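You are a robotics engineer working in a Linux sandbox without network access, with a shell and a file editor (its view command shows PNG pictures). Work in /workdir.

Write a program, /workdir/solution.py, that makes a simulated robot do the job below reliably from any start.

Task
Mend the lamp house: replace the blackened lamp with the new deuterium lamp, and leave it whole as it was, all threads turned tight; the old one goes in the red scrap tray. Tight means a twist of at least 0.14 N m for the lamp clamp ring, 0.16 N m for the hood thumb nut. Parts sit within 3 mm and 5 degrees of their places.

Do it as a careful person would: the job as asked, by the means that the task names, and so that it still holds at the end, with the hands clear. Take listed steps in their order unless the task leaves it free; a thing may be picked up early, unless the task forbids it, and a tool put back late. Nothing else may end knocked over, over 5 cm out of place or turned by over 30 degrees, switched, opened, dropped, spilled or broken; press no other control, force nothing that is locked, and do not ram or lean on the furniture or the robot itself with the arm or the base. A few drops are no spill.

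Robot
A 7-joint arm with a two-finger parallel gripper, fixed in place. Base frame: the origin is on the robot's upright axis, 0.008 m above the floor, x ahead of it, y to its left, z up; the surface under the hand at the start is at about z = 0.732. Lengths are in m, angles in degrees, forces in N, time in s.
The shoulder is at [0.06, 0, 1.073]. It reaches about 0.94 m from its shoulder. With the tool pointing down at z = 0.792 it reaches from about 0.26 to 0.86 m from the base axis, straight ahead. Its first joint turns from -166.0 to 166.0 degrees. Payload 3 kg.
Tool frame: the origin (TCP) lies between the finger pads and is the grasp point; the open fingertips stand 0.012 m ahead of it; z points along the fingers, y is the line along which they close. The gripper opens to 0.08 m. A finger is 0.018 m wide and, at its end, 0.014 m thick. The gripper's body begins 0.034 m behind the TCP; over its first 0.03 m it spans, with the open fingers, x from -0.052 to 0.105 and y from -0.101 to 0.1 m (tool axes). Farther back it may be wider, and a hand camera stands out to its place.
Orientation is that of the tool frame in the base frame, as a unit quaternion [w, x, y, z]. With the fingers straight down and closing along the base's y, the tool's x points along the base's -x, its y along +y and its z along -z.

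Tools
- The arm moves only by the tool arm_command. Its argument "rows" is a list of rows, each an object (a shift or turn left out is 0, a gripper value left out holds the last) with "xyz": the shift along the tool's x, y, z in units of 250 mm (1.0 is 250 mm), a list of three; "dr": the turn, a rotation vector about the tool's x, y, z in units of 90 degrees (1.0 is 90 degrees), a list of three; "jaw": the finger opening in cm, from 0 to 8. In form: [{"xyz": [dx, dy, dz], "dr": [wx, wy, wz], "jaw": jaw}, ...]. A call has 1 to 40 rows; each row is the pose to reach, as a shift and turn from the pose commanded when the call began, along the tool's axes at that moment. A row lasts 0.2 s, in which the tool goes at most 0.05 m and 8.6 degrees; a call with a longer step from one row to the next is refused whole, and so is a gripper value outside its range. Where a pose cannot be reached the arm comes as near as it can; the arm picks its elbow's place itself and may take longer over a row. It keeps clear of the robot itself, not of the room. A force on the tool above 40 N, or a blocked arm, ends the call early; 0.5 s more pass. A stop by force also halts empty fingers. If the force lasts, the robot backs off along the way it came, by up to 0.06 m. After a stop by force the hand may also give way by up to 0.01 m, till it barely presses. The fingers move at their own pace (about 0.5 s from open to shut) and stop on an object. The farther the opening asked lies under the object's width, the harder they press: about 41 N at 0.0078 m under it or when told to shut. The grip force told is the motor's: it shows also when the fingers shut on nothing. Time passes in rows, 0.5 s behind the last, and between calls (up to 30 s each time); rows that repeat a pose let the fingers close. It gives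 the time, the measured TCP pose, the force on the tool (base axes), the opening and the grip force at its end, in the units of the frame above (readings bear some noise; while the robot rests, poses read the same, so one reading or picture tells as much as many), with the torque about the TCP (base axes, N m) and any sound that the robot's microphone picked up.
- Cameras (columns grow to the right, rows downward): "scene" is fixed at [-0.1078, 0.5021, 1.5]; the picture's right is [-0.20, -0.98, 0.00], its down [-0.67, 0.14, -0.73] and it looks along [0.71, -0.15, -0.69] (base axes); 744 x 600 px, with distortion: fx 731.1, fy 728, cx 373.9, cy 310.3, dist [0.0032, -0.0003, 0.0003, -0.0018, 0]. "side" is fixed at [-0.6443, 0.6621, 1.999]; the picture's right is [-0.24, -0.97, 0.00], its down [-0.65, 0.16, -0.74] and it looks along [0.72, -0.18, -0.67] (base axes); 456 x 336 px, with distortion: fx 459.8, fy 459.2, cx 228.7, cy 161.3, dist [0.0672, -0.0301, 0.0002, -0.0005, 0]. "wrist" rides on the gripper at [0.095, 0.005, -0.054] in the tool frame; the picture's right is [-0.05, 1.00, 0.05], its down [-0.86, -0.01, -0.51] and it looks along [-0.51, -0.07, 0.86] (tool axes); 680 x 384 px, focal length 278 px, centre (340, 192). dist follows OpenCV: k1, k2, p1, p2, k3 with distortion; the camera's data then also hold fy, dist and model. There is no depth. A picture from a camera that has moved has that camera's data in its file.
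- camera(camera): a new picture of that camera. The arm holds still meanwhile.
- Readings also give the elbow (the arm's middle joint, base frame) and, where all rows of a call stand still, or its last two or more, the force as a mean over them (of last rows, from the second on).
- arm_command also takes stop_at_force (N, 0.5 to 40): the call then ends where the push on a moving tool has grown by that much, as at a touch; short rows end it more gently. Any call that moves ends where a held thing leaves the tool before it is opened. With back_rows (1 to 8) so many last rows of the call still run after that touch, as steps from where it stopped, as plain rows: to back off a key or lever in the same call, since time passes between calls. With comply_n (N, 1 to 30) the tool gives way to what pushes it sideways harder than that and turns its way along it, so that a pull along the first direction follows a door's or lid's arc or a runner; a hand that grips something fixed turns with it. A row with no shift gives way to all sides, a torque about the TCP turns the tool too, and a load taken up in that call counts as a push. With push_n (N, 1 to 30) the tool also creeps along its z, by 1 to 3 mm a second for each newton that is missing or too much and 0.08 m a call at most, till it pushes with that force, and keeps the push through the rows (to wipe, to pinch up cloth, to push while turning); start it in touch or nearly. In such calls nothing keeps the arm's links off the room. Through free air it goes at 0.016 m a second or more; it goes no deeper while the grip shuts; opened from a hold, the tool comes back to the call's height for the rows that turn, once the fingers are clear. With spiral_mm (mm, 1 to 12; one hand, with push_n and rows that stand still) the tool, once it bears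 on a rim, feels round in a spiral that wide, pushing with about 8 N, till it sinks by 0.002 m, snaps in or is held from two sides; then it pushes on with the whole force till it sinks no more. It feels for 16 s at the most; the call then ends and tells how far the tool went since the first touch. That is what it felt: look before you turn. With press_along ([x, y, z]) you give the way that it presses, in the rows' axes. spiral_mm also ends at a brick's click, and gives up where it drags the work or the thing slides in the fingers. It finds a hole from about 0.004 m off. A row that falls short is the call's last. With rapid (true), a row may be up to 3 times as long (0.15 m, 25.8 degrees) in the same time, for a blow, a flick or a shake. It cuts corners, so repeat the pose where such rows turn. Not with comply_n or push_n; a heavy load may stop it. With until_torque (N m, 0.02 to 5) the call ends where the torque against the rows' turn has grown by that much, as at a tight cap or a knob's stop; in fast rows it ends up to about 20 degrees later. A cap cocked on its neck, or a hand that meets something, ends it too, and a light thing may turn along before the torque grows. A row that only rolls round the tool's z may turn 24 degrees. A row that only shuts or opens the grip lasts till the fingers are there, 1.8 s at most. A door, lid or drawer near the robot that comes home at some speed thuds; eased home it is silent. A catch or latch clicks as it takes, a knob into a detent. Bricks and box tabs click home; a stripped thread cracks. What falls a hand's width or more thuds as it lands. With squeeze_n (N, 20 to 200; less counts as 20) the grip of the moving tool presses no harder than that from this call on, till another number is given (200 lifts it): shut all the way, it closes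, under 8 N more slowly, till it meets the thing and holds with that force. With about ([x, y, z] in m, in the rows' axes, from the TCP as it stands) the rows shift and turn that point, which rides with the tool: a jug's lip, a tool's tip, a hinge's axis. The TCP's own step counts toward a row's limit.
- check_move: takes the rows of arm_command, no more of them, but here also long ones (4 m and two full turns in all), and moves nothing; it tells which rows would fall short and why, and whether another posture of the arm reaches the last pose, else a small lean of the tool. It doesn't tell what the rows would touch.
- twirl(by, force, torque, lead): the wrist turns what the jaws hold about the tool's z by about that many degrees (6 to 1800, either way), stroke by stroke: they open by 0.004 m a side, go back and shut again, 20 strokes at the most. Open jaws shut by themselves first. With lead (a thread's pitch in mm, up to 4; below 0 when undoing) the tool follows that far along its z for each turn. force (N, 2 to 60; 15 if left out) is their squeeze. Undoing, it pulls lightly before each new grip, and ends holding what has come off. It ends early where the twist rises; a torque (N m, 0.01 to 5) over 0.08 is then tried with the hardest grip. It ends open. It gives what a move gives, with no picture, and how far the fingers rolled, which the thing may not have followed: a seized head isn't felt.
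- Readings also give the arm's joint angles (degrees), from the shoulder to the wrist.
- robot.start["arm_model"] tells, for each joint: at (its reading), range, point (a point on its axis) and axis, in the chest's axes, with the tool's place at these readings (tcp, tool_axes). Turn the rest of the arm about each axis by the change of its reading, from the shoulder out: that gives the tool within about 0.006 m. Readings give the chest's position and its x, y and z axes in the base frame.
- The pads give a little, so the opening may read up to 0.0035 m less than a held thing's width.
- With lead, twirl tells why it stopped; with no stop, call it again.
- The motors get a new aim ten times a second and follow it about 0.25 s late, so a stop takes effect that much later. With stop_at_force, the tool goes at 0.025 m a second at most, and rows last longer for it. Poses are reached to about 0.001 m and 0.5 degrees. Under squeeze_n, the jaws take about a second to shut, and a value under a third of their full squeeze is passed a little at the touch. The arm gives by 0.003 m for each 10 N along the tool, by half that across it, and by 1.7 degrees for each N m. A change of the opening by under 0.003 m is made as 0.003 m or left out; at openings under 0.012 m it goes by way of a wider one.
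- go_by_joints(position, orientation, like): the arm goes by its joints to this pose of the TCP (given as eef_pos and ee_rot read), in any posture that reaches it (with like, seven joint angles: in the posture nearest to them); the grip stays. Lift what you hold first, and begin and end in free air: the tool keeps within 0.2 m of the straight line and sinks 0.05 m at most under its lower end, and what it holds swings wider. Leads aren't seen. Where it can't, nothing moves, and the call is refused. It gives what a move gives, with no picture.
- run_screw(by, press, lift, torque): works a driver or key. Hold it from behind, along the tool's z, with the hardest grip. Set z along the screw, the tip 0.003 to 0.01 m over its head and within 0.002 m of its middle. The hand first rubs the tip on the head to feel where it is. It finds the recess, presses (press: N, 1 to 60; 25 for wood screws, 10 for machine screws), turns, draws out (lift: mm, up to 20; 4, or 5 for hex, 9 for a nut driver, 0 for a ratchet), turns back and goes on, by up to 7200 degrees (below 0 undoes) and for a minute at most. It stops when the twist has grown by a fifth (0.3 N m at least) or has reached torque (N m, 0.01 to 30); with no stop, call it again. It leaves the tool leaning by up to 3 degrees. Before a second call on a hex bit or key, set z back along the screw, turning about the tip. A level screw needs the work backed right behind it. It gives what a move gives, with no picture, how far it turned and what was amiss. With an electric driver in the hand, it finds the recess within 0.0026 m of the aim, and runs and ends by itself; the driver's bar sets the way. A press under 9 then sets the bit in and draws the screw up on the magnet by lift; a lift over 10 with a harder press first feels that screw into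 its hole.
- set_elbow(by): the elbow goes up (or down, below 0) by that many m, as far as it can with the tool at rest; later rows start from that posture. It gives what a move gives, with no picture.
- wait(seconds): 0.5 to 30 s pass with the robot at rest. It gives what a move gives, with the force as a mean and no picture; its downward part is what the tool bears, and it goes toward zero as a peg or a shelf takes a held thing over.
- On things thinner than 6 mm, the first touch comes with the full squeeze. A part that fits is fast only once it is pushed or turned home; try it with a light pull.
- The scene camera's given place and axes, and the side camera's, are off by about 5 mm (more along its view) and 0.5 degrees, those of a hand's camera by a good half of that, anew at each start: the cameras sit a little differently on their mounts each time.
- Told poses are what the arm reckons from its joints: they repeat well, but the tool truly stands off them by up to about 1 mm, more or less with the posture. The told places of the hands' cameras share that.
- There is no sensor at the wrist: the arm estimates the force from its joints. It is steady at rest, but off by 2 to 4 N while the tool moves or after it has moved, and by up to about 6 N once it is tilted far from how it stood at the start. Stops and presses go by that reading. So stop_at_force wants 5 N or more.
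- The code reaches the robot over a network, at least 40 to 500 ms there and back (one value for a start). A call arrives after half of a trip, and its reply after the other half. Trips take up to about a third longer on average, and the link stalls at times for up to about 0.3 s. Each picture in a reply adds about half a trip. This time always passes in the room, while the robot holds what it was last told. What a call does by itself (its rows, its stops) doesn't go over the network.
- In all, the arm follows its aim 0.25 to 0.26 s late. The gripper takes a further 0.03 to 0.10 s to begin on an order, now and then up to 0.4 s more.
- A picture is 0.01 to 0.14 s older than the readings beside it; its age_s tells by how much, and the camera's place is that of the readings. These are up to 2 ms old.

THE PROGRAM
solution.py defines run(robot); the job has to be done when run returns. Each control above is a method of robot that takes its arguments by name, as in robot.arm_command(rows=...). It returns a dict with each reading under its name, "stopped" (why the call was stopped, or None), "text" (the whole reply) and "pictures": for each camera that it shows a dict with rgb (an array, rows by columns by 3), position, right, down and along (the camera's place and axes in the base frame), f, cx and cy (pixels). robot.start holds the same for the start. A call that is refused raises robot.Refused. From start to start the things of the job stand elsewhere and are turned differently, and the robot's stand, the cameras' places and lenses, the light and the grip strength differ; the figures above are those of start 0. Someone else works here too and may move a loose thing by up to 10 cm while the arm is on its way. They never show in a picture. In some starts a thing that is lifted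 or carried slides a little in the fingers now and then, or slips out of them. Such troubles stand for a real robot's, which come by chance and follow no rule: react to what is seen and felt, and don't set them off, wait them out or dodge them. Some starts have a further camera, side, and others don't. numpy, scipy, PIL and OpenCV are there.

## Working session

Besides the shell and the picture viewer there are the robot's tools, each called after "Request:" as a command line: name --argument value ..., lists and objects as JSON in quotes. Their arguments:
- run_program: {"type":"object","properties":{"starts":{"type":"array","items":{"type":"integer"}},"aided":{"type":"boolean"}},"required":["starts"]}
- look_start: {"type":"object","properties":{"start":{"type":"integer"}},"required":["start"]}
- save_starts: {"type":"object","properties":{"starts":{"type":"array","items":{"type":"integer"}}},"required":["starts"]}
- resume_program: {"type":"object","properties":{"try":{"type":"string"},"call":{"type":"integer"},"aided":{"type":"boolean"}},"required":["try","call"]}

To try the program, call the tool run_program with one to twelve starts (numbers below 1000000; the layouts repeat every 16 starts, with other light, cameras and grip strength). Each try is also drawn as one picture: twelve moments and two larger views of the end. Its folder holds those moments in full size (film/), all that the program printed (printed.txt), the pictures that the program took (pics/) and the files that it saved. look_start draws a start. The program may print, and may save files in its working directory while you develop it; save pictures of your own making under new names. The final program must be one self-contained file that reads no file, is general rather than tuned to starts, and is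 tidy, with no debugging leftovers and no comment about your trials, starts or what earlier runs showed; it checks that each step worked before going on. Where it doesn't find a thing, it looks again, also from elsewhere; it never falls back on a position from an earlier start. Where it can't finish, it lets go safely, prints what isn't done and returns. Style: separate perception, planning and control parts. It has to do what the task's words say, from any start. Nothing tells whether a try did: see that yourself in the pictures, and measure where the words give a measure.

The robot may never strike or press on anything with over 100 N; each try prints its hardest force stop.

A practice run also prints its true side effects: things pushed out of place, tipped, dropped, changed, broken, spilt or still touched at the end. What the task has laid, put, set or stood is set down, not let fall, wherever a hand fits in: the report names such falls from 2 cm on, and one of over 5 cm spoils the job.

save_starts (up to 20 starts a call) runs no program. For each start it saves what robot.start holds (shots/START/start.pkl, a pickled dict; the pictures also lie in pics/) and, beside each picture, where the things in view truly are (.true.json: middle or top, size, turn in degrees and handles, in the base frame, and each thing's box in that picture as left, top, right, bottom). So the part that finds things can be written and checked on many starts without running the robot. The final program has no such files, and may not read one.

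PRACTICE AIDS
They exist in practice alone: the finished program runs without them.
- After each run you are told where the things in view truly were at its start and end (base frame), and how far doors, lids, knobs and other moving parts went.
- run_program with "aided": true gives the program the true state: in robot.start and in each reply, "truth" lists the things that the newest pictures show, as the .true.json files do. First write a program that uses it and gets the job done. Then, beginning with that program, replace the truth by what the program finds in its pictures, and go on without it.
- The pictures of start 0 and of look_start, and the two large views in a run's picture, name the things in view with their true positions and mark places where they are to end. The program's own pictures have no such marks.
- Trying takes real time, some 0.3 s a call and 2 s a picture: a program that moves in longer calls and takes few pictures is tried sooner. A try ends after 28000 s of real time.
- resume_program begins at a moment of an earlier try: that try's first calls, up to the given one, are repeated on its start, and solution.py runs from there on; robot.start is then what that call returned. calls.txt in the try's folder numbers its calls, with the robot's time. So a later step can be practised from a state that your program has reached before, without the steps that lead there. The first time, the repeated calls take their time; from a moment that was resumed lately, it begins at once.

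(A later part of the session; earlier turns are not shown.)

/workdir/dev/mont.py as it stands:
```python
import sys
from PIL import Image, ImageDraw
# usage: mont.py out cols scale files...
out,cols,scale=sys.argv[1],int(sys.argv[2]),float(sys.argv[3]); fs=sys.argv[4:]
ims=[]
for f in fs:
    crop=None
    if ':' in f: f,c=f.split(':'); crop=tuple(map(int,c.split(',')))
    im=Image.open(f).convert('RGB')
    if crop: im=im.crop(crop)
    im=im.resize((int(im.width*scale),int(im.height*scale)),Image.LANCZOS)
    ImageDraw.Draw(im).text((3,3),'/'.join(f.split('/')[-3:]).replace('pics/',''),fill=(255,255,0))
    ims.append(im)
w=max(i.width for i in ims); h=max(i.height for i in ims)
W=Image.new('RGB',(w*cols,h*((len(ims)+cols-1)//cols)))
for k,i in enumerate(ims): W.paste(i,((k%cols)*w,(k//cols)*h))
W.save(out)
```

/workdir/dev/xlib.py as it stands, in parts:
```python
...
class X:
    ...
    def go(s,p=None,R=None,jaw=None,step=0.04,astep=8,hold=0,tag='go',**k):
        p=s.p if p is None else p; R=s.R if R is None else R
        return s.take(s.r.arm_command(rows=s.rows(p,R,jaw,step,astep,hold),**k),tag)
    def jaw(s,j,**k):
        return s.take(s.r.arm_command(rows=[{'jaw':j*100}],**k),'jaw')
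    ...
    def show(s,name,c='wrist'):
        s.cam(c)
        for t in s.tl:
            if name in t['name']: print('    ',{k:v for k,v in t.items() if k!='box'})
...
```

View /tmp/a.png

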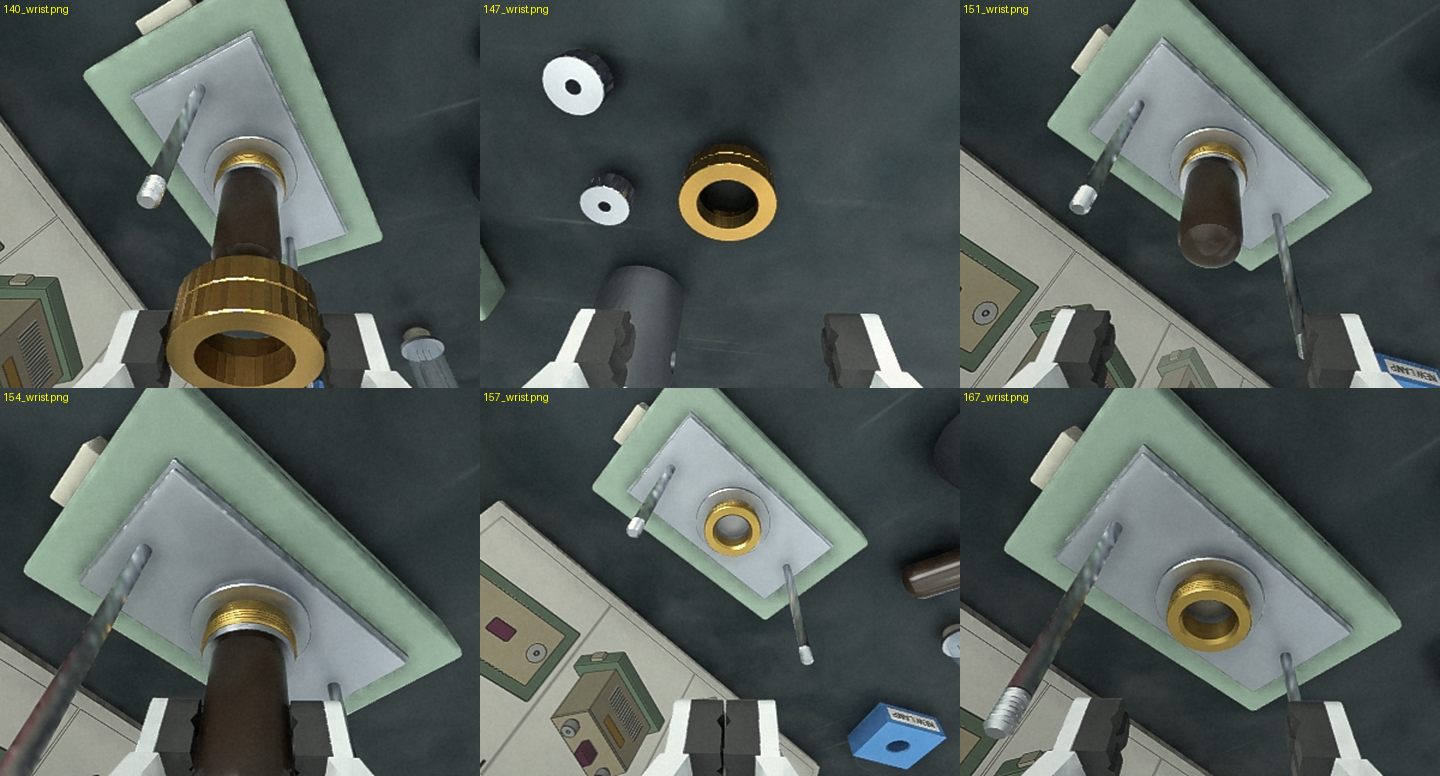

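```bash
cd /workdir && sed -n '116,122p' runs/007_start0/calls.txt; cat > dev/e6.py <<'EOF'
def run(robot):
    x=X(robot)
    c=np.array([0.561,0.398,0]); yaw=-43.5; Z=np.array([0,0,1.])
    R=x.R
    x.jaw(0,squeeze_n=20)
    for z in (0.83,0.845,0.86,0.875,0.89,0.91):
        o=x.go(c+Z*z,R,step=0.005); x.show('black')
        if o['stopped']: print(o['text']); return
    for i in range(3):
        o=x.go(c+Z*0.99,R)
        if o['stopped']: print(o['text']); return
        o=x.go(c+Z*0.91,R)
        if o['stopped']: print(o['text']); return
    x.show('black')
EOF
cat dev/xlib.py dev/e6.py > solution.py
```

```text
116 367.4 s camera
117 370.9 s arm_command
118 373.1 s arm_command
119 373.6 s camera
120 376.7 s arm_command
121 378.4 s arm_command
122 378.9 s camera
```

Request:
resume_program --try "007_start0" --call 117 --aided true

```text
start 0: the program ran to its end; ended at 399 s after 20 calls; force stops 0; side effects: lh lamp old is still touched; picture: runs/008_start0/film.png
truly, at the start (base frame, m): new deuterium lamp middle [0.363, 0.523, 0.763], turned -155.0 degrees; lamp hood middle [0.561, 0.398, 0.81], turned -44.0 degrees; hood thumb nut middle [0.523, 0.434, 0.851], turned 19.0 degrees; hood thumb nut middle [0.599, 0.362, 0.85], turned 131.0 degrees; red scrap tray top [0.753, 0.228, 0.736], turned -58.0 degrees
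truly, at the end (base frame, m): new deuterium lamp middle [0.363, 0.523, 0.763], turned -155.0 degrees; heat shield middle [0.4, 0.358, 0.767], turned -44.0 degrees; lamp hood middle [0.608, 0.173, 0.784], turned -44.0 degrees; lamp clamp ring middle [0.424, 0.253, 0.741], turned 164.0 degrees; hood thumb nut middle [0.464, 0.298, 0.74], turned -144.0 degrees; hood thumb nut middle [0.506, 0.256, 0.74], turned -98.0 degrees; blackened lamp middle [0.561, 0.398, 0.898], turned -43.0 degrees; red scrap tray top [0.753, 0.228, 0.736], turned -58.0 degrees; lamp house base middle [0.564, 0.395, 0.789], turned -44.0 degrees; leaflet middle [0.679, 0.636, 0.875], turned -52.0 degrees; red scrap tray middle [0.753, 0.228, 0.747], turned -58.0 degrees; lamp holder middle [0.388, 0.668, 0.743], turned -20.0 degrees
], 'size': [0.034, 0.034, 0.063], 'yaw': -44.0, 'tilt': 0, 'foot_top_z': [0.785, 0.849]}
[4] go t=378.9 p=[0.5611, 0.3976, 0.8451] psi=91.3 z=[ 0.001 -0.007] F=[-0.7, 0.5, -2.0] M=[-0.08, -0.15, -0.02] gap=0.0271 g=20.4 stop=
     {'name': 'blackened lamp', 'centre': [0.561, 0.398, 0.832], 'size': [0.034, 0.034, 0.063], 'yaw': -44.0, 'tilt': 0, 'foot_top_z': [0.801, 0.864]}
[6] go t=381.1 p=[0.5607, 0.3984, 0.8605] psi=91.3 z=[ 0.001 -0.007] F=[-1.0, -0.3, -2.5] M=[0.02, -0.19, -0.06] gap=0.0271 g=20.3 stop=
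     {'name': 'blackened lamp', 'centre': [0.561, 0.398, 0.847], 'size': [0.034, 0.034, 0.063], 'yaw': -44.0, 'tilt': 0, 'foot_top_z': [0.816, 0.879]}
[8] go t=383.5 p=[0.5617, 0.3973, 0.8745] psi=91.7 z=[ 0.006 -0.003] F=[0.0, 0.6, -2.7] M=[-0.05, -0.08, -0.03] gap=0.0271 g=20.4 stop=
     {'name': 'blackened lamp', 'centre': [0.562, 0.397, 0.862], 'size': [0.034, 0.034, 0.063], 'yaw': -43.0, 'tilt': 0, 'foot_top_z': [0.83, 0.893]}
[10] go t=386.0 p=[0.5607, 0.3975, 0.8899] psi=91.7 z=[ 0.006 -0.003] F=[-1.2, 0.7, -2.5] M=[-0.07, -0.16, -0.01] gap=0.0271 g=20.0 stop=
     {'name': 'blackened lamp', 'centre': [0.561, 0.398, 0.877], 'size': [0.034, 0.034, 0.063], 'yaw': -43.0, 'tilt': 0, 'foot_top_z': [0.845, 0.909]}
[12] go t=388.8 p=[0.5615, 0.3989, 0.9108] psi=91.1 z=[ 0.002 -0.01 ] F=[-1.4, 0.6, -3.0] M=[-0.08, -0.28, -0.02] gap=0.0271 g=20.1 stop=
     {'name': 'blackened lamp', 'centre': [0.561, 0.399, 0.898], 'size': [0.034, 0.034, 0.063], 'yaw': -44.0, 'tilt': 0, 'foot_top_z': [0.866, 0.929]}
[14] go t=390.9 p=[0.5604, 0.3978, 0.989] psi=91.6 z=[ 0.003 -0.008] F=[-0.2, -0.2, -2.0] M=[0.04, -0.07, -0.02] gap=0.0271 g=20.7 stop=
[15] go t=392.4 p=[0.5612, 0.3987, 0.9107] psi=91.3 z=[ 0.009 -0.008] F=[-0.6, -0.6, -1.4] M=[0.04, -0.09, 0.03] gap=0.0271 g=20.2 stop=
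[16] go t=393.8 p=[0.5602, 0.3968, 0.9899] psi=91.1 z=[ 0.007 -0.01 ] F=[-0.4, -0.4, -2.3] M=[0.06, -0.17, -0.02] gap=0.0271 g=20.2 stop=
[17] go t=395.2 p=[0.5621, 0.3984, 0.9097] psi=92.1 z=[ 0.004 -0.001] F=[0.0, -0.1, -1.0] M=[0.05, -0.11, -0.03] gap=0.0271 g=20.7 stop=
[18] go t=396.8 p=[0.5598, 0.3985, 0.9899] psi=91.1 z=[ 0.004 -0.01 ] F=[0.3, 0.4, -2.7] M=[-0.04, -0.1, -0.06] gap=0.0271 g=20.4 stop=
[19] go t=398.3 p=[0.5613, 0.3983, 0.9106] psi=91.5 z=[ 0.006 -0.003] F=[0.4, 0.3, -0.3] M=[0.01, -0.04, 0.12] gap=0.0271 g=20.3 stop=
     {'name': 'blackened lamp', 'centre': [0.561, 0.398, 0.898], 'size': [0.034, 0.034, 0.063], 'yaw': -44.0, 'tilt': 0, 'foot_top_z': [0.866, 0.929]}
```

```bash
cd /workdir && cat > dev/ylib.py <<'EOF'
import numpy as np, pickle
from scipy.spatial.transform import Rotation as Rot
DOWN=np.diag([-1.,1.,-1.]); Z=np.array([0,0,1.])
def Rz(a): return Rot.from_euler('z',a,degrees=True).as_matrix()
def Ry(a): return Rot.from_euler('y',a,degrees=True).as_matrix()
def down(psi): return Rz(psi)@DOWN
def q2R(q): return Rot.from_quat([q[1],q[2],q[3],q[0]]).as_matrix()
STD=('clock','eef_pos','ee_rot','wrist_force','moment','finger_gap','grip_force','joint angles','elbow','chest position','chest axes','mean force',"joints allow a turn about the tool's z of")
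def f(v,n=1): return '['+' '.join(f'{a:.{n}f}' for a in v)+']'
class X:
    def __init__(s,robot):
        s.r=robot; s.n=0; s.P=np.array(robot.start['eef_pos']); s.Q=q2R(robot.start['ee_rot']); s.take(robot.start,'start')
    def take(s,o,tag=''):
        s.o=o; s.p=np.array(o['eef_pos']); s.R=q2R(o['ee_rot'])
        s.psi=np.degrees(np.arctan2(-s.R[1,0],-s.R[0,0]))
        extra=[l.split('; the commanded')[0][:230] for l in o['text'].split('\n') if l.split(':')[0] not in STD]
        if tag or extra: print(f"[{s.n}] {tag} t={o['clock']} p={f(s.p*1000)} e={f((s.p-s.P)*1000)} a={f(Rot.from_matrix(s.R@s.Q.T).as_rotvec(degrees=True))} psi={s.psi:.1f} F={f(o['wrist_force'])} Mz={o['moment'][2]} gap={o['finger_gap']} g={o['grip_force']}",*extra)
        if o.get('truth'): s.tl=o['truth']
        s.n+=1
        return o
    def T(s,name): return [t for t in s.tl if name in t['name']]
    def send(s,way,tag='',**k):
        rows=[]
        for p,R,j in way:
            r={'xyz':(s.Q.T@(p-s.P)/0.25).tolist(),'dr':None}
            r['dr']=(np.array(R)/90).tolist() if np.ndim(R)==1 else (Rot.from_matrix(s.Q.T@R).as_rotvec(degrees=True)/90).tolist()
            if j is not None: r['jaw']=j*100
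            rows.append(r)
        o=s.r.arm_command(rows=rows,**k)
        p,R,_=way[-1]; w=np.array(rows[-1]['dr'])*90
        if o['stopped'] or 'push_n' in k:
            d=p-s.P; m=np.array(o['eef_pos'])
            if 'spiral_mm' in k: s.P=m
            elif 'push_n' in k: s.P=p+s.Q[:,2]*(s.Q[:,2]@(m-p))
            elif np.linalg.norm(d)>1e-6: s.P=s.P+d*(d@(m-s.P))/(d@d)
            if np.linalg.norm(w)>1e-3:
                a=w/np.linalg.norm(w); s.Q=s.Q@Rot.from_rotvec(a*(a@Rot.from_matrix(s.Q.T@q2R(o['ee_rot'])).as_rotvec())).as_matrix()
        else: s.P=p; s.Q=s.Q@Rot.from_rotvec(w,degrees=True).as_matrix()
        return s.take(o,tag)
    def go(s,p=None,R=None,jaw=None,step=0.04,astep=8,hold=0,tag='',**k):
        p=s.P if p is None else np.array(p,float); R=s.Q if R is None else R
        d=p-s.P; w=Rot.from_matrix(s.Q.T@R).as_rotvec(degrees=True)
        n=int(max(1,np.ceil(np.linalg.norm(d)/step),np.ceil(np.linalg.norm(w)/astep)))
        return s.send([(s.P+d*i/n,w*i/n,jaw) for i in list(range(1,n+1))+[n]*hold],tag,**k)
    def settle(s,p,R,n=2):
        for i in range(n):
            s.go(s.P+(p-s.p),R@s.R.T@s.Q); print('   settle err',f((s.p-p)*1000),f(Rot.from_matrix(s.R@R.T).as_rotvec(degrees=True)))
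    def roll(s,a,step=24,pre=None,post=None,tag='roll',**k):
        n=int(np.ceil(abs(a)/step)); way=[(s.P,[0,0,0],pre)] if pre is not None else []
        way+=[(s.P,[0,0,a*i/n],None) for i in range(1,n+1)]
        if post is not None: way+=[way[-1],(s.P,[0,0,a],post)]
        return s.send(way,tag,**k)
    def jaw(s,j,tag='',**k): return s.send([(s.P,[0,0,0],j)],tag,**k)
    def cam(s,c='wrist'):
        o=s.r.camera(camera=c); s.n+=1
        if o.get('truth'): s.tl=o['truth']
        return o['pictures'][c]
    def show(s,name,c='wrist'):
        s.cam(c)
        for t in s.T(name): print('    ',t['name'],t['centre'],t['yaw'],t['tilt'],t['foot_top_z'])
EOF
cat > dev/e7.py <<'EOF'
def run(robot):
    x=X(robot)
    c=np.array([0.561,0.398,0]); yaw=-43.5; zt=0.732
    x.go([0.39,0.46,0.88],down(114),tag='a'); x.show('black'); t=x.T('black')[0]; p=np.array(t['centre'])
    x.cam('scene')
    for d in ([0.03,0,0],[0,0,-0.02],[0,0.03,0]):
        q=np.array([0.39,0.46,0.88])+d
        x.go(q,down(114),tag='mv'); x.settle(q,down(114),3)
        x.go(x.P-Z*0.004,tag='dn4',step=0.002,stop_at_force=6); x.go(x.P-Z*0.004,tag='dn4',step=0.002,stop_at_force=6)
    n=np.array([0.363,0.523,0]); R=down(120)
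    x.go(n+Z*0.83,R,jaw=0.045); x.cam(); x.go(n+Z*0.777,R,stop_at_force=6); x.jaw(0,'grip',squeeze_n=20); x.go(n+Z*0.80); x.show('new')
    R=down(yaw+135); x.go(n+Z*0.91); x.go(c+Z*0.91,R); x.go(c+Z*0.832,R,tag='hover'); x.show('new')
    x.go(c+Z*0.808,R,step=0.002,stop_at_force=6,tag='insert'); x.show('new'); x.jaw(0.045); x.go(c+Z*0.88); x.show('new')
    r=np.array([0.4238,0.2535,0]); R=down(yaw+180)
    x.go(r+Z*0.88,R,jaw=0.06); x.go(r+Z*0.77); x.go(r+Z*0.7515,stop_at_force=6); x.jaw(0,'grip',squeeze_n=200); x.go(r+Z*0.88)
    R=down(yaw+155); x.go(c+Z*0.88,R); x.go(c+Z*0.853,R,tag='hover'); x.show('ring')
    x.go(c+Z*0.7965,R,step=0.003,stop_at_force=6,tag='ring down'); x.show('ring')
EOF
cat dev/ylib.py dev/e7.py > solution.py; tail -1 runs/007_start0/calls.txt
```

```text
132 396.0 s arm_command
```

Request:
resume_program --try "007_start0" --call 132 --aided true

```text
start 0: the program ran to its end; ended at 469 s after 46 calls; force stops 0; side effects: lh ring is still touched; picture: runs/009_start0/film.png
truly, at the start (base frame, m): new deuterium lamp middle [0.363, 0.523, 0.763], turned -155.0 degrees; lamp hood middle [0.561, 0.398, 0.81], turned -44.0 degrees; hood thumb nut middle [0.523, 0.434, 0.851], turned 19.0 degrees; hood thumb nut middle [0.599, 0.362, 0.85], turned 131.0 degrees; red scrap tray top [0.753, 0.228, 0.736], turned -58.0 degrees
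truly, at the end (base frame, m): new deuterium lamp middle [0.562, 0.398, 0.798], turned 176.0 degrees; heat shield middle [0.4, 0.358, 0.767], turned -44.0 degrees; lamp hood middle [0.608, 0.173, 0.784], turned -44.0 degrees; lamp clamp ring middle [0.561, 0.398, 0.787], turned 139.0 degrees; hood thumb nut middle [0.464, 0.298, 0.74], turned -144.0 degrees; hood thumb nut middle [0.506, 0.256, 0.74], turned -98.0 degrees; blackened lamp middle [0.754, 0.228, 0.767], turned -105.0 degrees; lamp house base middle [0.564, 0.395, 0.789], turned -44.0 degrees; leaflet middle [0.679, 0.636, 0.875], turned -52.0 degrees; red scrap tray middle [0.754, 0.228, 0.747], turned -58.0 degrees; lamp holder middle [0.388, 0.668, 0.743], turned -20.0 degrees
p=0.0502 g=0.0
[9] dn4 t=409.1 p=[419.4 459.9 871.4] e=[0.1 -0.3 0.2] a=[-0.3 0.0 0.2] psi=114.4 F=[-0.7 0.4 -0.8] Mz=0.03 gap=0.0502 g=0.0
[10] mv t=410.3 p=[390.0 460.2 860.4] e=[0.0 0.2 0.4] a=[-0.2 0.1 -0.2] psi=113.8 F=[-1.0 0.8 -2.0] Mz=0.1 gap=0.0502 g=0.1
   settle err [0.4 -0.2 0.4] [0.4 0.2 0.4]
   settle err [0.3 -0.3 -0.5] [-0.3 -0.2 -0.2]
   settle err [-0.4 0.0 0.0] [-0.1 0.2 -0.1]
[14] dn4 t=415.8 p=[389.7 459.9 856.4] e=[0.4 -0.4 0.7] a=[-0.2 0.4 -0.1] psi=113.8 F=[-0.8 0.5 -1.3] Mz=-0.01 gap=0.0502 g=0.1
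[15] dn4 t=417.4 p=[389.7 460.0 852.8] e=[0.4 -0.3 1.1] a=[-0.2 0.3 -0.0] psi=113.9 F=[-0.6 0.9 -0.8] Mz=-0.06 gap=0.0502 g=0.1
[16] mv t=418.9 p=[390.5 490.0 880.9] e=[0.5 0.0 0.9] a=[-0.2 0.3 -0.1] psi=113.9 F=[-0.2 -0.7 -1.5] Mz=0.05 gap=0.0502 g=0.0
   settle err [0.2 -0.2 -0.4] [0.4 0.2 -0.2]
   settle err [0.2 -0.1 -0.3] [-0.3 -0.2 0.4]
   settle err [-0.8 0.0 0.9] [0.4 0.2 -0.2]
[20] dn4 t=424.3 p=[389.6 490.2 876.4] e=[0.5 -0.1 0.6] a=[-0.0 0.2 -0.0] psi=113.8 F=[-0.1 -0.1 -0.5] Mz=0.05 gap=0.0502 g=0.1
[21] dn4 t=426.0 p=[389.9 490.1 872.5] e=[0.8 -0.2 0.7] a=[-0.0 0.2 -0.0] psi=113.8 F=[0.2 -0.4 -0.8] Mz=0.03 gap=0.0502 g=0.1
[25] grip t=433.3 p=[363.2 522.8 777.9] e=[0.2 -0.2 0.9] a=[0.1 0.1 -0.1] psi=119.9 F=[0.2 0.7 0.0] Mz=0.0 gap=0.0271 g=20.4
     new deuterium lamp [0.363, 0.523, 0.786] -155.0 0 [0.754, 0.818]
[30] hover t=440.4 p=[561.7 397.9 831.6] e=[0.7 -0.1 -0.4] a=[0.2 0.2 0.1] psi=91.6 F=[-0.2 0.7 -1.1] Mz=-0.03 gap=0.0271 g=20.0
     new deuterium lamp [0.561, 0.398, 0.817] 176.0 0 [0.786, 0.849]
[32] insert t=444.6 p=[561.6 398.0 813.2] e=[0.6 0.0 0.0] a=[0.2 0.2 0.1] psi=91.6 F=[-0.4 0.3 -0.5] Mz=0.01 gap=0.0271 g=20.3 stopped in row 12: the force on the tool changed by as much as was asked
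     new deuterium lamp [0.562, 0.398, 0.798] 176.0 0 [0.767, 0.83]
     new deuterium lamp [0.562, 0.398, 0.798] 176.0 0 [0.767, 0.83]
[40] grip t=456.6 p=[423.6 253.1 751.2] e=[-0.2 -0.4 -0.3] a=[-0.1 0.1 -0.0] psi=136.5 F=[-2.0 0.3 -0.4] Mz=0.12 gap=0.0451 g=40.8
[43] hover t=462.0 p=[561.8 397.6 852.9] e=[0.8 -0.4 -0.1] a=[0.1 0.1 0.0] psi=111.5 F=[-0.2 -0.5 -2.0] Mz=-0.08 gap=0.0451 g=41.4
     lamp clamp ring [0.562, 0.397, 0.843] 139.0 0 [0.833, 0.852]
[45] ring down t=467.9 p=[560.9 397.8 797.2] e=[-0.1 -0.2 0.0] a=[0.1 0.1 0.0] psi=111.5 F=[-1.1 0.3 -0.3] Mz=0.12 gap=0.0451 g=40.8 stopped in row 19: the force on the tool changed by as much as was asked
     lamp clamp ring [0.561, 0.398, 0.787] 139.0 0 [0.778, 0.796]
```

```bash
cd /workdir && cat >> dev/ylib.py <<'EOF'
    def strokes(s,A,n,gap,tag='strokes',**k):
        way=[]
        for i in range(n):
            way+=[(s.P,[0,0,a],j) for a,j in ((0,0),(A/2,None),(A,None),(A,None),(A,gap),(A/2,None),(0,None))]
        return s.send(way,tag,**k)
EOF
cat > dev/e8.py <<'EOF'
def run(robot):
    x=X(robot)
    c=np.array([0.561,0.398,0]); yaw=-43.5; zt=0.732
    x.go(x.P-Z*0.0007)
    x.strokes(36,1,0.052); x.show('ring')
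    for i in range(5):
        x.strokes(36,5,0.052); x.show('ring')
    for i in range(16):
        o=x.roll(36,step=4,pre=0,until_torque=0.15,tag='slow')
        if o['stopped']: break
        x.roll(-36,pre=0.052,tag='')
    x.show('ring')
    a=x.psi-(yaw+155)
    x.roll(a,pre=0.052,tag='back'); x.jaw(0,'grip')
    for i in range(17):
        o=x.roll(2,tag='step')
        if i%4==3: x.show('ring'); print(x.T('base')[0]['yaw'])
EOF
cat dev/ylib.py dev/e8.py > solution.py; tail -1 runs/009_start0/calls.txt
```

```text
178 468.5 s camera
```

Request:
resume_program --try "009_start0" --call 178 --aided true

```text
start 0: the program ran to its end; ended at 563 s after 38 calls; force stops 0; side effects: lh ring is still touched; picture: runs/010_start0/film.png
truly, at the start (base frame, m): new deuterium lamp middle [0.363, 0.523, 0.763], turned -155.0 degrees; lamp hood middle [0.561, 0.398, 0.81], turned -44.0 degrees; hood thumb nut middle [0.523, 0.434, 0.851], turned 19.0 degrees; hood thumb nut middle [0.599, 0.362, 0.85], turned 131.0 degrees; red scrap tray top [0.753, 0.228, 0.736], turned -58.0 degrees
truly, at the end (base frame, m): new deuterium lamp middle [0.562, 0.398, 0.798], turned 176.0 degrees; heat shield middle [0.4, 0.358, 0.767], turned -44.0 degrees; lamp hood middle [0.608, 0.173, 0.784], turned -44.0 degrees; lamp clamp ring middle [0.562, 0.398, 0.783], turned -111.0 degrees; hood thumb nut middle [0.464, 0.298, 0.74], turned -144.0 degrees; hood thumb nut middle [0.506, 0.256, 0.74], turned -98.0 degrees; lamp house base middle [0.564, 0.395, 0.789], turned -43.0 degrees; leaflet middle [0.679, 0.636, 0.875], turned -52.0 degrees; red scrap tray middle [0.754, 0.228, 0.747], turned -58.0 degrees; lamp holder middle [0.388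, 0.668, 0.743], turned -20.0 degrees
=[-0.5 0.2 -1.0] Mz=0.07 gap=0.0446 g=41.0
[18] step t=539.2 p=[561.3 397.9 796.0] e=[0.3 0.2 -0.5] a=[-0.3 0.0 0.2] psi=109.7 F=[-0.6 0.0 -1.2] Mz=0.05 gap=0.0446 g=41.2
[19] step t=540.5 p=[561.3 397.9 796.0] e=[0.3 0.2 -0.5] a=[-0.3 0.1 0.1] psi=107.6 F=[-0.7 0.3 -1.4] Mz=0.04 gap=0.0446 g=41.9
[20] step t=541.7 p=[561.3 397.9 796.0] e=[0.3 0.2 -0.5] a=[-0.2 0.0 0.3] psi=105.8 F=[-0.6 0.5 -0.8] Mz=-0.01 gap=0.0446 g=40.5
[21] step t=543.0 p=[561.3 397.9 796.0] e=[0.3 0.2 -0.5] a=[-0.3 0.1 0.1] psi=103.6 F=[-0.2 0.5 -0.6] Mz=0.01 gap=0.0446 g=41.3
     lamp clamp ring [0.562, 0.398, 0.783] -85.0 0 [0.774, 0.792]
-43.0
[23] step t=545.0 p=[561.3 397.9 796.0] e=[0.3 0.2 -0.5] a=[-0.2 0.1 0.1] psi=101.6 F=[0.0 0.0 -0.6] Mz=-0.02 gap=0.0446 g=41.0
[24] step t=546.3 p=[561.3 397.9 796.0] e=[0.3 0.2 -0.5] a=[-0.2 0.1 0.3] psi=99.8 F=[0.5 0.2 -1.0] Mz=0.02 gap=0.0446 g=41.0
[25] step t=547.5 p=[561.3 397.9 796.0] e=[0.3 0.2 -0.5] a=[-0.2 0.1 0.4] psi=97.9 F=[0.6 -0.7 -1.1] Mz=-0.01 gap=0.0446 g=41.1
[26] step t=548.6 p=[561.4 397.9 796.0] e=[0.4 0.2 -0.5] a=[-0.2 0.1 0.2] psi=95.7 F=[0.2 -0.6 -1.3] Mz=0.11 gap=0.0446 g=41.4
     lamp clamp ring [0.562, 0.398, 0.783] -93.0 0 [0.774, 0.792]
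-43.0
[28] step t=550.6 p=[561.4 397.9 796.0] e=[0.4 0.2 -0.5] a=[-0.2 0.1 0.4] psi=93.9 F=[0.4 0.0 -1.1] Mz=0.16 gap=0.0446 g=40.6
[29] step t=552.0 p=[561.4 397.9 795.9] e=[0.4 0.2 -0.6] a=[-0.3 0.1 0.1] psi=91.6 F=[-0.4 0.4 -1.6] Mz=0.0 gap=0.0446 g=40.7
[30] step t=553.2 p=[561.4 397.9 795.9] e=[0.4 0.2 -0.6] a=[-0.2 0.1 0.3] psi=89.8 F=[-0.5 0.1 -1.3] Mz=-0.03 gap=0.0446 g=41.8
[31] step t=554.5 p=[561.4 397.9 795.9] e=[0.4 0.2 -0.6] a=[-0.3 0.2 0.2] psi=87.7 F=[-0.2 -0.1 -1.5] Mz=0.0 gap=0.0446 g=40.9
     lamp clamp ring [0.562, 0.398, 0.783] -101.0 0 [0.774, 0.792]
-43.0
[33] step t=556.4 p=[561.4 397.9 795.9] e=[0.4 0.2 -0.6] a=[-0.2 0.1 0.4] psi=85.9 F=[-0.1 0.3 -1.3] Mz=0.03 gap=0.0446 g=41.2
[34] step t=557.7 p=[561.4 397.9 795.9] e=[0.4 0.2 -0.6] a=[-0.3 0.2 0.2] psi=83.7 F=[-0.1 0.1 -1.6] Mz=0.04 gap=0.0446 g=41.4
[35] step t=559.0 p=[561.5 397.9 795.9] e=[0.5 0.2 -0.6] a=[-0.3 0.2 0.2] psi=81.7 F=[-0.6 0.8 -1.3] Mz=-0.02 gap=0.0446 g=41.2
[36] step t=560.3 p=[561.5 397.9 795.9] e=[0.5 0.2 -0.6] a=[-0.3 0.2 0.2] psi=79.7 F=[-1.0 0.4 -1.4] Mz=-0.06 gap=0.0446 g=40.9
     lamp clamp ring [0.562, 0.398, 0.783] -109.0 0 [0.774, 0.792]
-43.0
[38] step t=562.4 p=[561.5 397.9 795.9] e=[0.5 0.2 -0.6] a=[-0.2 0.1 0.2] psi=77.7 F=[-0.9 -0.5 -1.6] Mz=0.18 gap=0.0446 g=40.9
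```

```bash
cd /workdir; sed -e 's/ e=\[[^]]*\] a=\[[^]]*\]//' runs/010_start0/printed.txt | cut -c1-260 | sed -n '3,19p'
```

```text
     lamp clamp ring [0.561, 0.398, 0.787] 102.0 0 [0.777, 0.796]
[4] strokes t=484.5 p=[561.7 397.8 796.9] psi=111.8 F=[-1.0 0.4 -0.3] Mz=-0.1 gap=0.0521 g=0.0
     lamp clamp ring [0.562, 0.398, 0.786] -79.0 0 [0.777, 0.795]
[6] strokes t=496.2 p=[561.6 397.6 796.6] psi=111.8 F=[-0.6 -0.6 -1.1] Mz=0.02 gap=0.0523 g=0.1
     lamp clamp ring [0.561, 0.398, 0.785] 105.0 0 [0.776, 0.794]
[8] strokes t=507.6 p=[561.2 397.9 796.7] psi=111.8 F=[-0.7 0.4 -0.3] Mz=0.04 gap=0.0521 g=0.1
     lamp clamp ring [0.561, 0.398, 0.785] -71.0 0 [0.775, 0.794]
[10] strokes t=519.0 p=[560.8 397.2 796.1] psi=111.9 F=[-0.1 0.3 -0.9] Mz=0.07 gap=0.0516 g=0.0
     lamp clamp ring [0.561, 0.398, 0.784] 114.0 0 [0.775, 0.793]
[12] strokes t=530.7 p=[561.6 397.9 796.0] psi=111.8 F=[-0.4 0.1 -1.2] Mz=-0.04 gap=0.0516 g=0.0
     lamp clamp ring [0.561, 0.398, 0.783] -67.0 0 [0.774, 0.792]
[14] slow t=533.9 p=[561.3 397.8 796.1] psi=101.0 F=[-0.6 1.0 -0.7] Mz=0.14 gap=0.0451 g=41.3 stopped in row 5: the torque grew by the amount asked
     lamp clamp ring [0.562, 0.398, 0.783] -77.0 0 [0.774, 0.792]
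[16] back t=536.1 p=[561.2 398.1 796.2] psi=111.5 F=[-0.4 0.0 -1.0] Mz=0.06 gap=0.0521 g=0.1
[17] grip t=538.0 p=[561.3 397.8 796.0] psi=111.5 F=[-0.5 0.2 -1.0] Mz=0.07 gap=0.0446 g=41.0
[18] step t=539.2 p=[561.3 397.9 796.0] psi=109.7 F=[-0.6 0.0 -1.2] Mz=0.05 gap=0.0446 g=41.2
[19] step t=540.5 p=[561.3 397.9 796.0] psi=107.6 F=[-0.7 0.3 -1.4] Mz=0.04 gap=0.0446 g=41.9
```

```bash
cd /workdir && cat > dev/e9.py <<'EOF'
def run(robot):
    x=X(robot)
    c=np.array([0.561,0.398,0]); yaw=-43.5; zt=0.732
    x.roll(x.psi-(yaw+155),pre=0.052,tag='back')
    for i in range(16):
        o=x.roll(36,step=4,pre=0,until_torque=0.3,tag='')
        if o['stopped']: break
        x.roll(-36,pre=0.052,tag='')
    x.show('ring')
    x.roll(x.psi-(yaw+155),pre=0.052,tag='back'); x.show('ring'); x.jaw(0,'grip')
    for i in range(17):
        o=x.send([(x.P,[0,0,2],None)]*3); print('   step',round(x.psi,1),o['moment'][2],o['finger_gap'],o['grip_force'])
        if i%4==3: x.show('ring'); print(x.T('base')[0]['yaw'])
EOF
cat dev/ylib.py dev/e9.py > solution.py; tail -1 runs/010_start0/calls.txt
```

```text
216 562.4 s arm_command
```

Request:
resume_program --try "010_start0" --call 216 --aided true

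```text
start 0: the program ran to its end; ended at 632 s after 37 calls; force stops 0; side effects: lh ring is still touched; picture: runs/011_start0/film.png
truly, at the start (base frame, m): new deuterium lamp middle [0.363, 0.523, 0.763], turned -155.0 degrees; lamp hood middle [0.561, 0.398, 0.81], turned -44.0 degrees; hood thumb nut middle [0.523, 0.434, 0.851], turned 19.0 degrees; hood thumb nut middle [0.599, 0.362, 0.85], turned 131.0 degrees; red scrap tray top [0.753, 0.228, 0.736], turned -58.0 degrees
truly, at the end (base frame, m): new deuterium lamp middle [0.562, 0.398, 0.798], turned 174.0 degrees; heat shield middle [0.4, 0.358, 0.767], turned -44.0 degrees; lamp hood middle [0.608, 0.173, 0.784], turned -44.0 degrees; lamp clamp ring middle [0.561, 0.398, 0.782], turned 51.0 degrees; hood thumb nut middle [0.464, 0.298, 0.74], turned -144.0 degrees; hood thumb nut middle [0.506, 0.256, 0.74], turned -98.0 degrees; lamp house base middle [0.564, 0.395, 0.789], turned -43.0 degrees; leaflet middle [0.679, 0.636, 0.875], turned -52.0 degrees; lamp holder middle [0.388, 0.668, 0.743], turned -20.0 degrees
[0] start t=562.4 p=[561.5 398.0 796.1] e=[0.0 0.0 0.0] a=[0.0 0.0 0.0] psi=77.7 F=[-0.9 -0.5 -1.6] Mz=0.18 gap=0.0446 g=41.1
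[1] back t=564.1 p=[561.7 397.5 795.8] e=[0.2 -0.5 -0.3] a=[-0.2 -0.1 0.5] psi=112.0 F=[-0.6 -0.6 -2.0] Mz=0.1 gap=0.0516 g=0.1
[12]  t=595.3 p=[561.3 397.6 797.6] e=[-0.2 -0.4 1.5] a=[-0.0 -0.2 0.0] psi=105.3 F=[-0.4 -0.1 -1.1] Mz=0.06 gap=0.0439 g=40.3 stopped in row 4: the torque grew by the amount asked
     lamp clamp ring [0.561, 0.398, 0.782] 64.0 0 [0.773, 0.791]
[14] back t=598.4 p=[561.3 397.8 796.7] e=[-0.2 -0.2 0.6] a=[-0.1 -0.3 -0.1] psi=111.4 F=[-1.2 -0.3 -1.5] Mz=0.12 gap=0.0521 g=0.1
     lamp clamp ring [0.561, 0.398, 0.782] 64.0 0 [0.773, 0.791]
[16] grip t=601.0 p=[561.4 397.8 796.9] e=[-0.1 -0.2 0.8] a=[-0.1 -0.3 -0.1] psi=111.4 F=[-1.1 -0.2 -1.5] Mz=0.09 gap=0.0439 g=41.0
   step 109.8 0.19 0.0437 40.4
   step 107.7 0.24 0.0437 40.7
   step 105.8 0.13 0.0437 40.5
   step 103.8 0.28 0.0437 41.0
     lamp clamp ring [0.561, 0.398, 0.782] 58.0 0 [0.773, 0.791]
-43.0
   step 101.7 0.18 0.0437 41.4
   step 99.7 0.26 0.0437 41.5
   step 97.7 0.26 0.0437 41.1
   step 96.2 0.47 0.0437 41.5
     lamp clamp ring [0.561, 0.398, 0.782] 51.0 0 [0.773, 0.791]
-43.0
   step 94.8 0.9 0.0437 40.7
   step 93.0 0.91 0.0442 40.7
   step 90.6 0.79 0.0444 40.9
   step 88.7 0.76 0.0446 40.6
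     lamp clamp ring [0.561, 0.398, 0.782] 51.0 0 [0.773, 0.791]
-43.0
   step 86.5 0.73 0.0449 41.0
   step 84.1 0.54 0.0451 41.1
   step 82.1 0.48 0.0451 40.8
   step 80.1 0.41 0.0451 40.7
     lamp clamp ring [0.561, 0.398, 0.782] 51.0 0 [0.773, 0.791]
-43.0
   step 77.9 0.34 0.0451 41.7
```

```bash
cd /workdir && cat > dev/e10.py <<'EOF'
def run(robot):
    x=X(robot)
    c=np.array([0.5612,0.3978,0]); yaw=-43.4; zt=0.732; u=Rz(yaw)[:,0]; v=Rz(yaw)[:,1]
    x.roll(-15,pre=0.055); x.go(c+Z*0.88); R=down(yaw+180)
    p=np.array([0.3995,0.3585,0]); x.go(p+Z*0.88,R,jaw=0.075); x.go(p+Z*0.7945); x.jaw(0); x.go(p+Z*0.93); x.go(c+Z*0.93)
    for off in (0.003,0.0):
        x.go(c+v*off+Z*0.90); x.go(c+v*off+Z*0.82,step=0.005,stop_at_force=6,tag='shield %s'%off); x.show('shield')
    x.jaw(0.075); x.go(c+Z*0.89)
    p=np.array([0.608,0.1726,0]); x.go(p+Z*0.89,R,jaw=0.04); x.cam(); x.go(p+Z*0.831); x.jaw(0); x.go(p+Z*0.965); x.go(c+Z*0.965); x.show('lamp hood')
    for off in (0.003*v,0.0016*v,0.0016*u,0*v):
        x.go(c+off+Z*0.875); x.go(c+off+Z*0.852,step=0.002,stop_at_force=6,tag='hood %s'%f(off*1000)); x.show('lamp hood')
        if off.any(): x.go(c+off+Z*0.875)
    x.jaw(0.04); x.go(c+Z*0.89)
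    p=np.array([0.464,0.298,0]); R=down(150); x.go(p+Z*0.89,R); x.go(p+Z*0.79); x.cam(); x.go(p+Z*0.7475); x.jaw(0,'grip'); x.go(p+Z*0.89)
    n=c-u*0.0525; R=down(245); x.go(n+Z*0.89,R); x.go(n+Z*0.872); x.show('nut')
    for off in (0.003*v,0.002*v,0.001*v,0*v):
        x.go(n+off+Z*0.872); x.go(n+off+Z*0.857,step=0.002,stop_at_force=6,tag='nut %s'%f(off*1000)); x.show('nut')
        if off.any(): x.go(n+off+Z*0.872,stop_at_force=8)
EOF
cat dev/ylib.py dev/e10.py > solution.py; tail -1 runs/011_start0/calls.txt
```

```text
253 631.5 s arm_command
```

Request:
resume_program --try "011_start0" --call 253 --aided true

```text
start 0: the program ran to its end; ended at 735 s after 63 calls; force stops 0; side effects: lh nut is still touched; picture: runs/012_start0/film.png
truly, at the start (base frame, m): new deuterium lamp middle [0.363, 0.523, 0.763], turned -155.0 degrees; lamp hood middle [0.561, 0.398, 0.81], turned -44.0 degrees; hood thumb nut middle [0.523, 0.434, 0.851], turned 19.0 degrees; hood thumb nut middle [0.599, 0.362, 0.85], turned 131.0 degrees; red scrap tray top [0.753, 0.228, 0.736], turned -58.0 degrees
truly, at the end (base frame, m): new deuterium lamp middle [0.562, 0.398, 0.798], turned 173.0 degrees; heat shield middle [0.562, 0.398, 0.798], turned -44.0 degrees; lamp hood middle [0.558, 0.141, 0.784], turned -43.0 degrees; lamp clamp ring middle [0.561, 0.398, 0.782], turned 51.0 degrees; hood thumb nut middle [0.524, 0.435, 0.856], turned -44.0 degrees; hood thumb nut middle [0.506, 0.256, 0.74], turned -98.0 degrees; lamp house base middle [0.564, 0.396, 0.789], turned -44.0 degrees; leaflet middle [0.679, 0.636, 0.875], turned -52.0 degrees; lamp holder middle [0.388, 0.668, 0.743], turned -20.0 degrees; red scrap tray middle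 [0.754, 0.228, 0.747], turned -58.0 degrees
28.1
     lamp hood [0.558, 0.141, 0.784] -43.0 0 [0.732, 0.837]
[28] hood [1.1 1.2 0.0] t=681.9 p=[562.0 398.8 852.3] e=[-0.3 -0.2 0.3] a=[0.1 -0.0 -0.6] psi=136.0 F=[-0.6 -0.2 -0.2] Mz=0.08 gap=0.0 g=28.6
     lamp hood [0.558, 0.141, 0.784] -43.0 0 [0.732, 0.837]
[32] hood [1.2 -1.1 -0.0] t=688.5 p=[562.4 396.6 852.0] e=[0.0 -0.1 0.0] a=[0.1 -0.0 -0.6] psi=136.0 F=[0.2 -0.4 -0.7] Mz=0.09 gap=0.0 g=28.8
     lamp hood [0.558, 0.141, 0.784] -43.0 0 [0.732, 0.837]
[36] hood [0.0 0.0 0.0] t=695.1 p=[561.1 397.6 852.0] e=[-0.1 -0.2 0.0] a=[0.1 -0.0 -0.6] psi=136.0 F=[-0.6 0.2 -0.8] Mz=0.08 gap=0.0 g=27.9
     lamp hood [0.558, 0.141, 0.784] -43.0 0 [0.732, 0.837]
[44] grip t=705.5 p=[462.8 298.5 747.5] e=[-1.2 0.5 0.0] a=[0.1 0.2 -0.6] psi=149.4 F=[0.1 -0.7 0.1] Mz=0.2 gap=0.0228 g=40.9
     hood thumb nut [0.524, 0.435, 0.865] -49.0 0 [0.857, 0.873]
     hood thumb nut [0.506, 0.256, 0.74] -98.0 0 [0.732, 0.748]
[50] nut [2.1 2.2 0.0] t=716.5 p=[525.4 436.5 862.6] e=[0.3 0.4 0.0] a=[-0.1 0.1 -0.5] psi=-115.5 F=[0.9 -0.4 -0.7] Mz=0.06 gap=0.0226 g=41.3 stopped in row 8: the force on the tool changed by as much as was asked
     hood thumb nut [0.526, 0.437, 0.855] -42.0 1 [0.847, 0.864]
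     hood thumb nut [0.506, 0.256, 0.74] -98.0 0 [0.732, 0.748]
[54] nut [1.4 1.5 0.0] t=722.5 p=[525.3 435.3 862.5] e=[0.9 -0.0 0.0] a=[-0.1 0.1 -0.5] psi=-115.5 F=[-0.3 0.1 0.8] Mz=0.07 gap=0.0226 g=41.2 stopped in row 7: the force on the tool changed by as much as was asked
     hood thumb nut [0.526, 0.436, 0.855] -42.0 1 [0.847, 0.864]
     hood thumb nut [0.506, 0.256, 0.74] -98.0 0 [0.732, 0.748]
[58] nut [0.7 0.7 0.0] t=728.2 p=[522.8 433.1 863.1] e=[-0.9 -1.5 0.0] a=[-0.1 0.1 -0.5] psi=-115.5 F=[-5.5 -4.3 -0.5] Mz=-0.05 gap=0.0226 g=41.3 stopped in row 6: the force on the tool changed by as much as was asked
     hood thumb nut [0.523, 0.434, 0.856] -43.0 0 [0.848, 0.864]
     hood thumb nut [0.506, 0.256, 0.74] -98.0 0 [0.732, 0.748]
[60]  t=730.4 p=[523.5 434.7 863.6] e=[-0.2 0.1 0.0] a=[-0.1 -0.1 -0.5] psi=-115.5 F=[0.5 1.0 -2.5] Mz=0.02 gap=0.0228 g=40.6 stopped in row 1: the force on the tool changed by as much as was asked
[62] nut [0.0 0.0 0.0] t=734.0 p=[523.4 434.3 863.4] e=[0.3 0.4 0.0] a=[-0.1 0.1 -0.5] psi=-115.5 F=[-0.2 -0.8 -0.8] Mz=0.04 gap=0.0226 g=41.2 stopped in row 6: the force on the tool changed by as much as was asked
     hood thumb nut [0.524, 0.435, 0.856] -44.0 0 [0.848, 0.864]
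     hood thumb nut [0.506, 0.256, 0.74] -98.0 0 [0.732, 0.748]
```

```bash
cd /workdir; sed -e 's/ e=\[[^]]*\] a=\[[^]]*\]//' runs/012_start0/printed.txt | cut -c1-200 | sed -n '2,7p'; sed -n '268,276p' runs/012_start0/calls.txt | xargs; ls runs/012_start0/film | xargs; cd runs/012_start0/pics; python3 /workdir/dev/mont.py /tmp/a.png 2 0.9 $(ls *wrist.png | tail -14 | head -4)
```

```text
[1] roll t=633.0 p=[561.4 397.9 797.0] psi=92.8 F=[-0.1 0.1 -1.5] Mz=-0.01 gap=0.055 g=0.1
[9] shield 0.003 t=649.2 p=[563.4 400.4 853.3] psi=136.0 F=[0.8 -0.1 0.6] Mz=0.11 gap=0.0554 g=40.9 stopped in row 12: the force on the tool changed by as much as was asked
     heat shield [0.565, 0.399, 0.826] -44.0 1 [0.791, 0.862]
[12] shield 0.0 t=656.0 p=[560.4 398.4 825.0] psi=136.0 F=[-1.8 -0.3 -0.7] Mz=0.02 gap=0.0554 g=40.9 stopped in row 17: the force on the tool changed by as much as was asked
     heat shield [0.562, 0.397, 0.798] -43.0 0 [0.763, 0.833]
     lamp hood [0.558, 0.141, 0.784] -43.0 0 [0.732, 0.837]
268 659.5 s arm_command 269 661.8 s arm_command 270 662.3 s camera 271 664.0 s arm_command 272 665.3 s arm_command 273 667.1 s arm_command 274 669.3 s arm_command 275 669.9 s camera 276 671.9 s arm_command
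00_561s.png 01_591s.png 02_591s.png 03_624s.png 04_624s.png 05_658s.png 06_658s.png 07_695s.png 08_695s.png 09_734s.png 10_734s.png 11_735s.png
```

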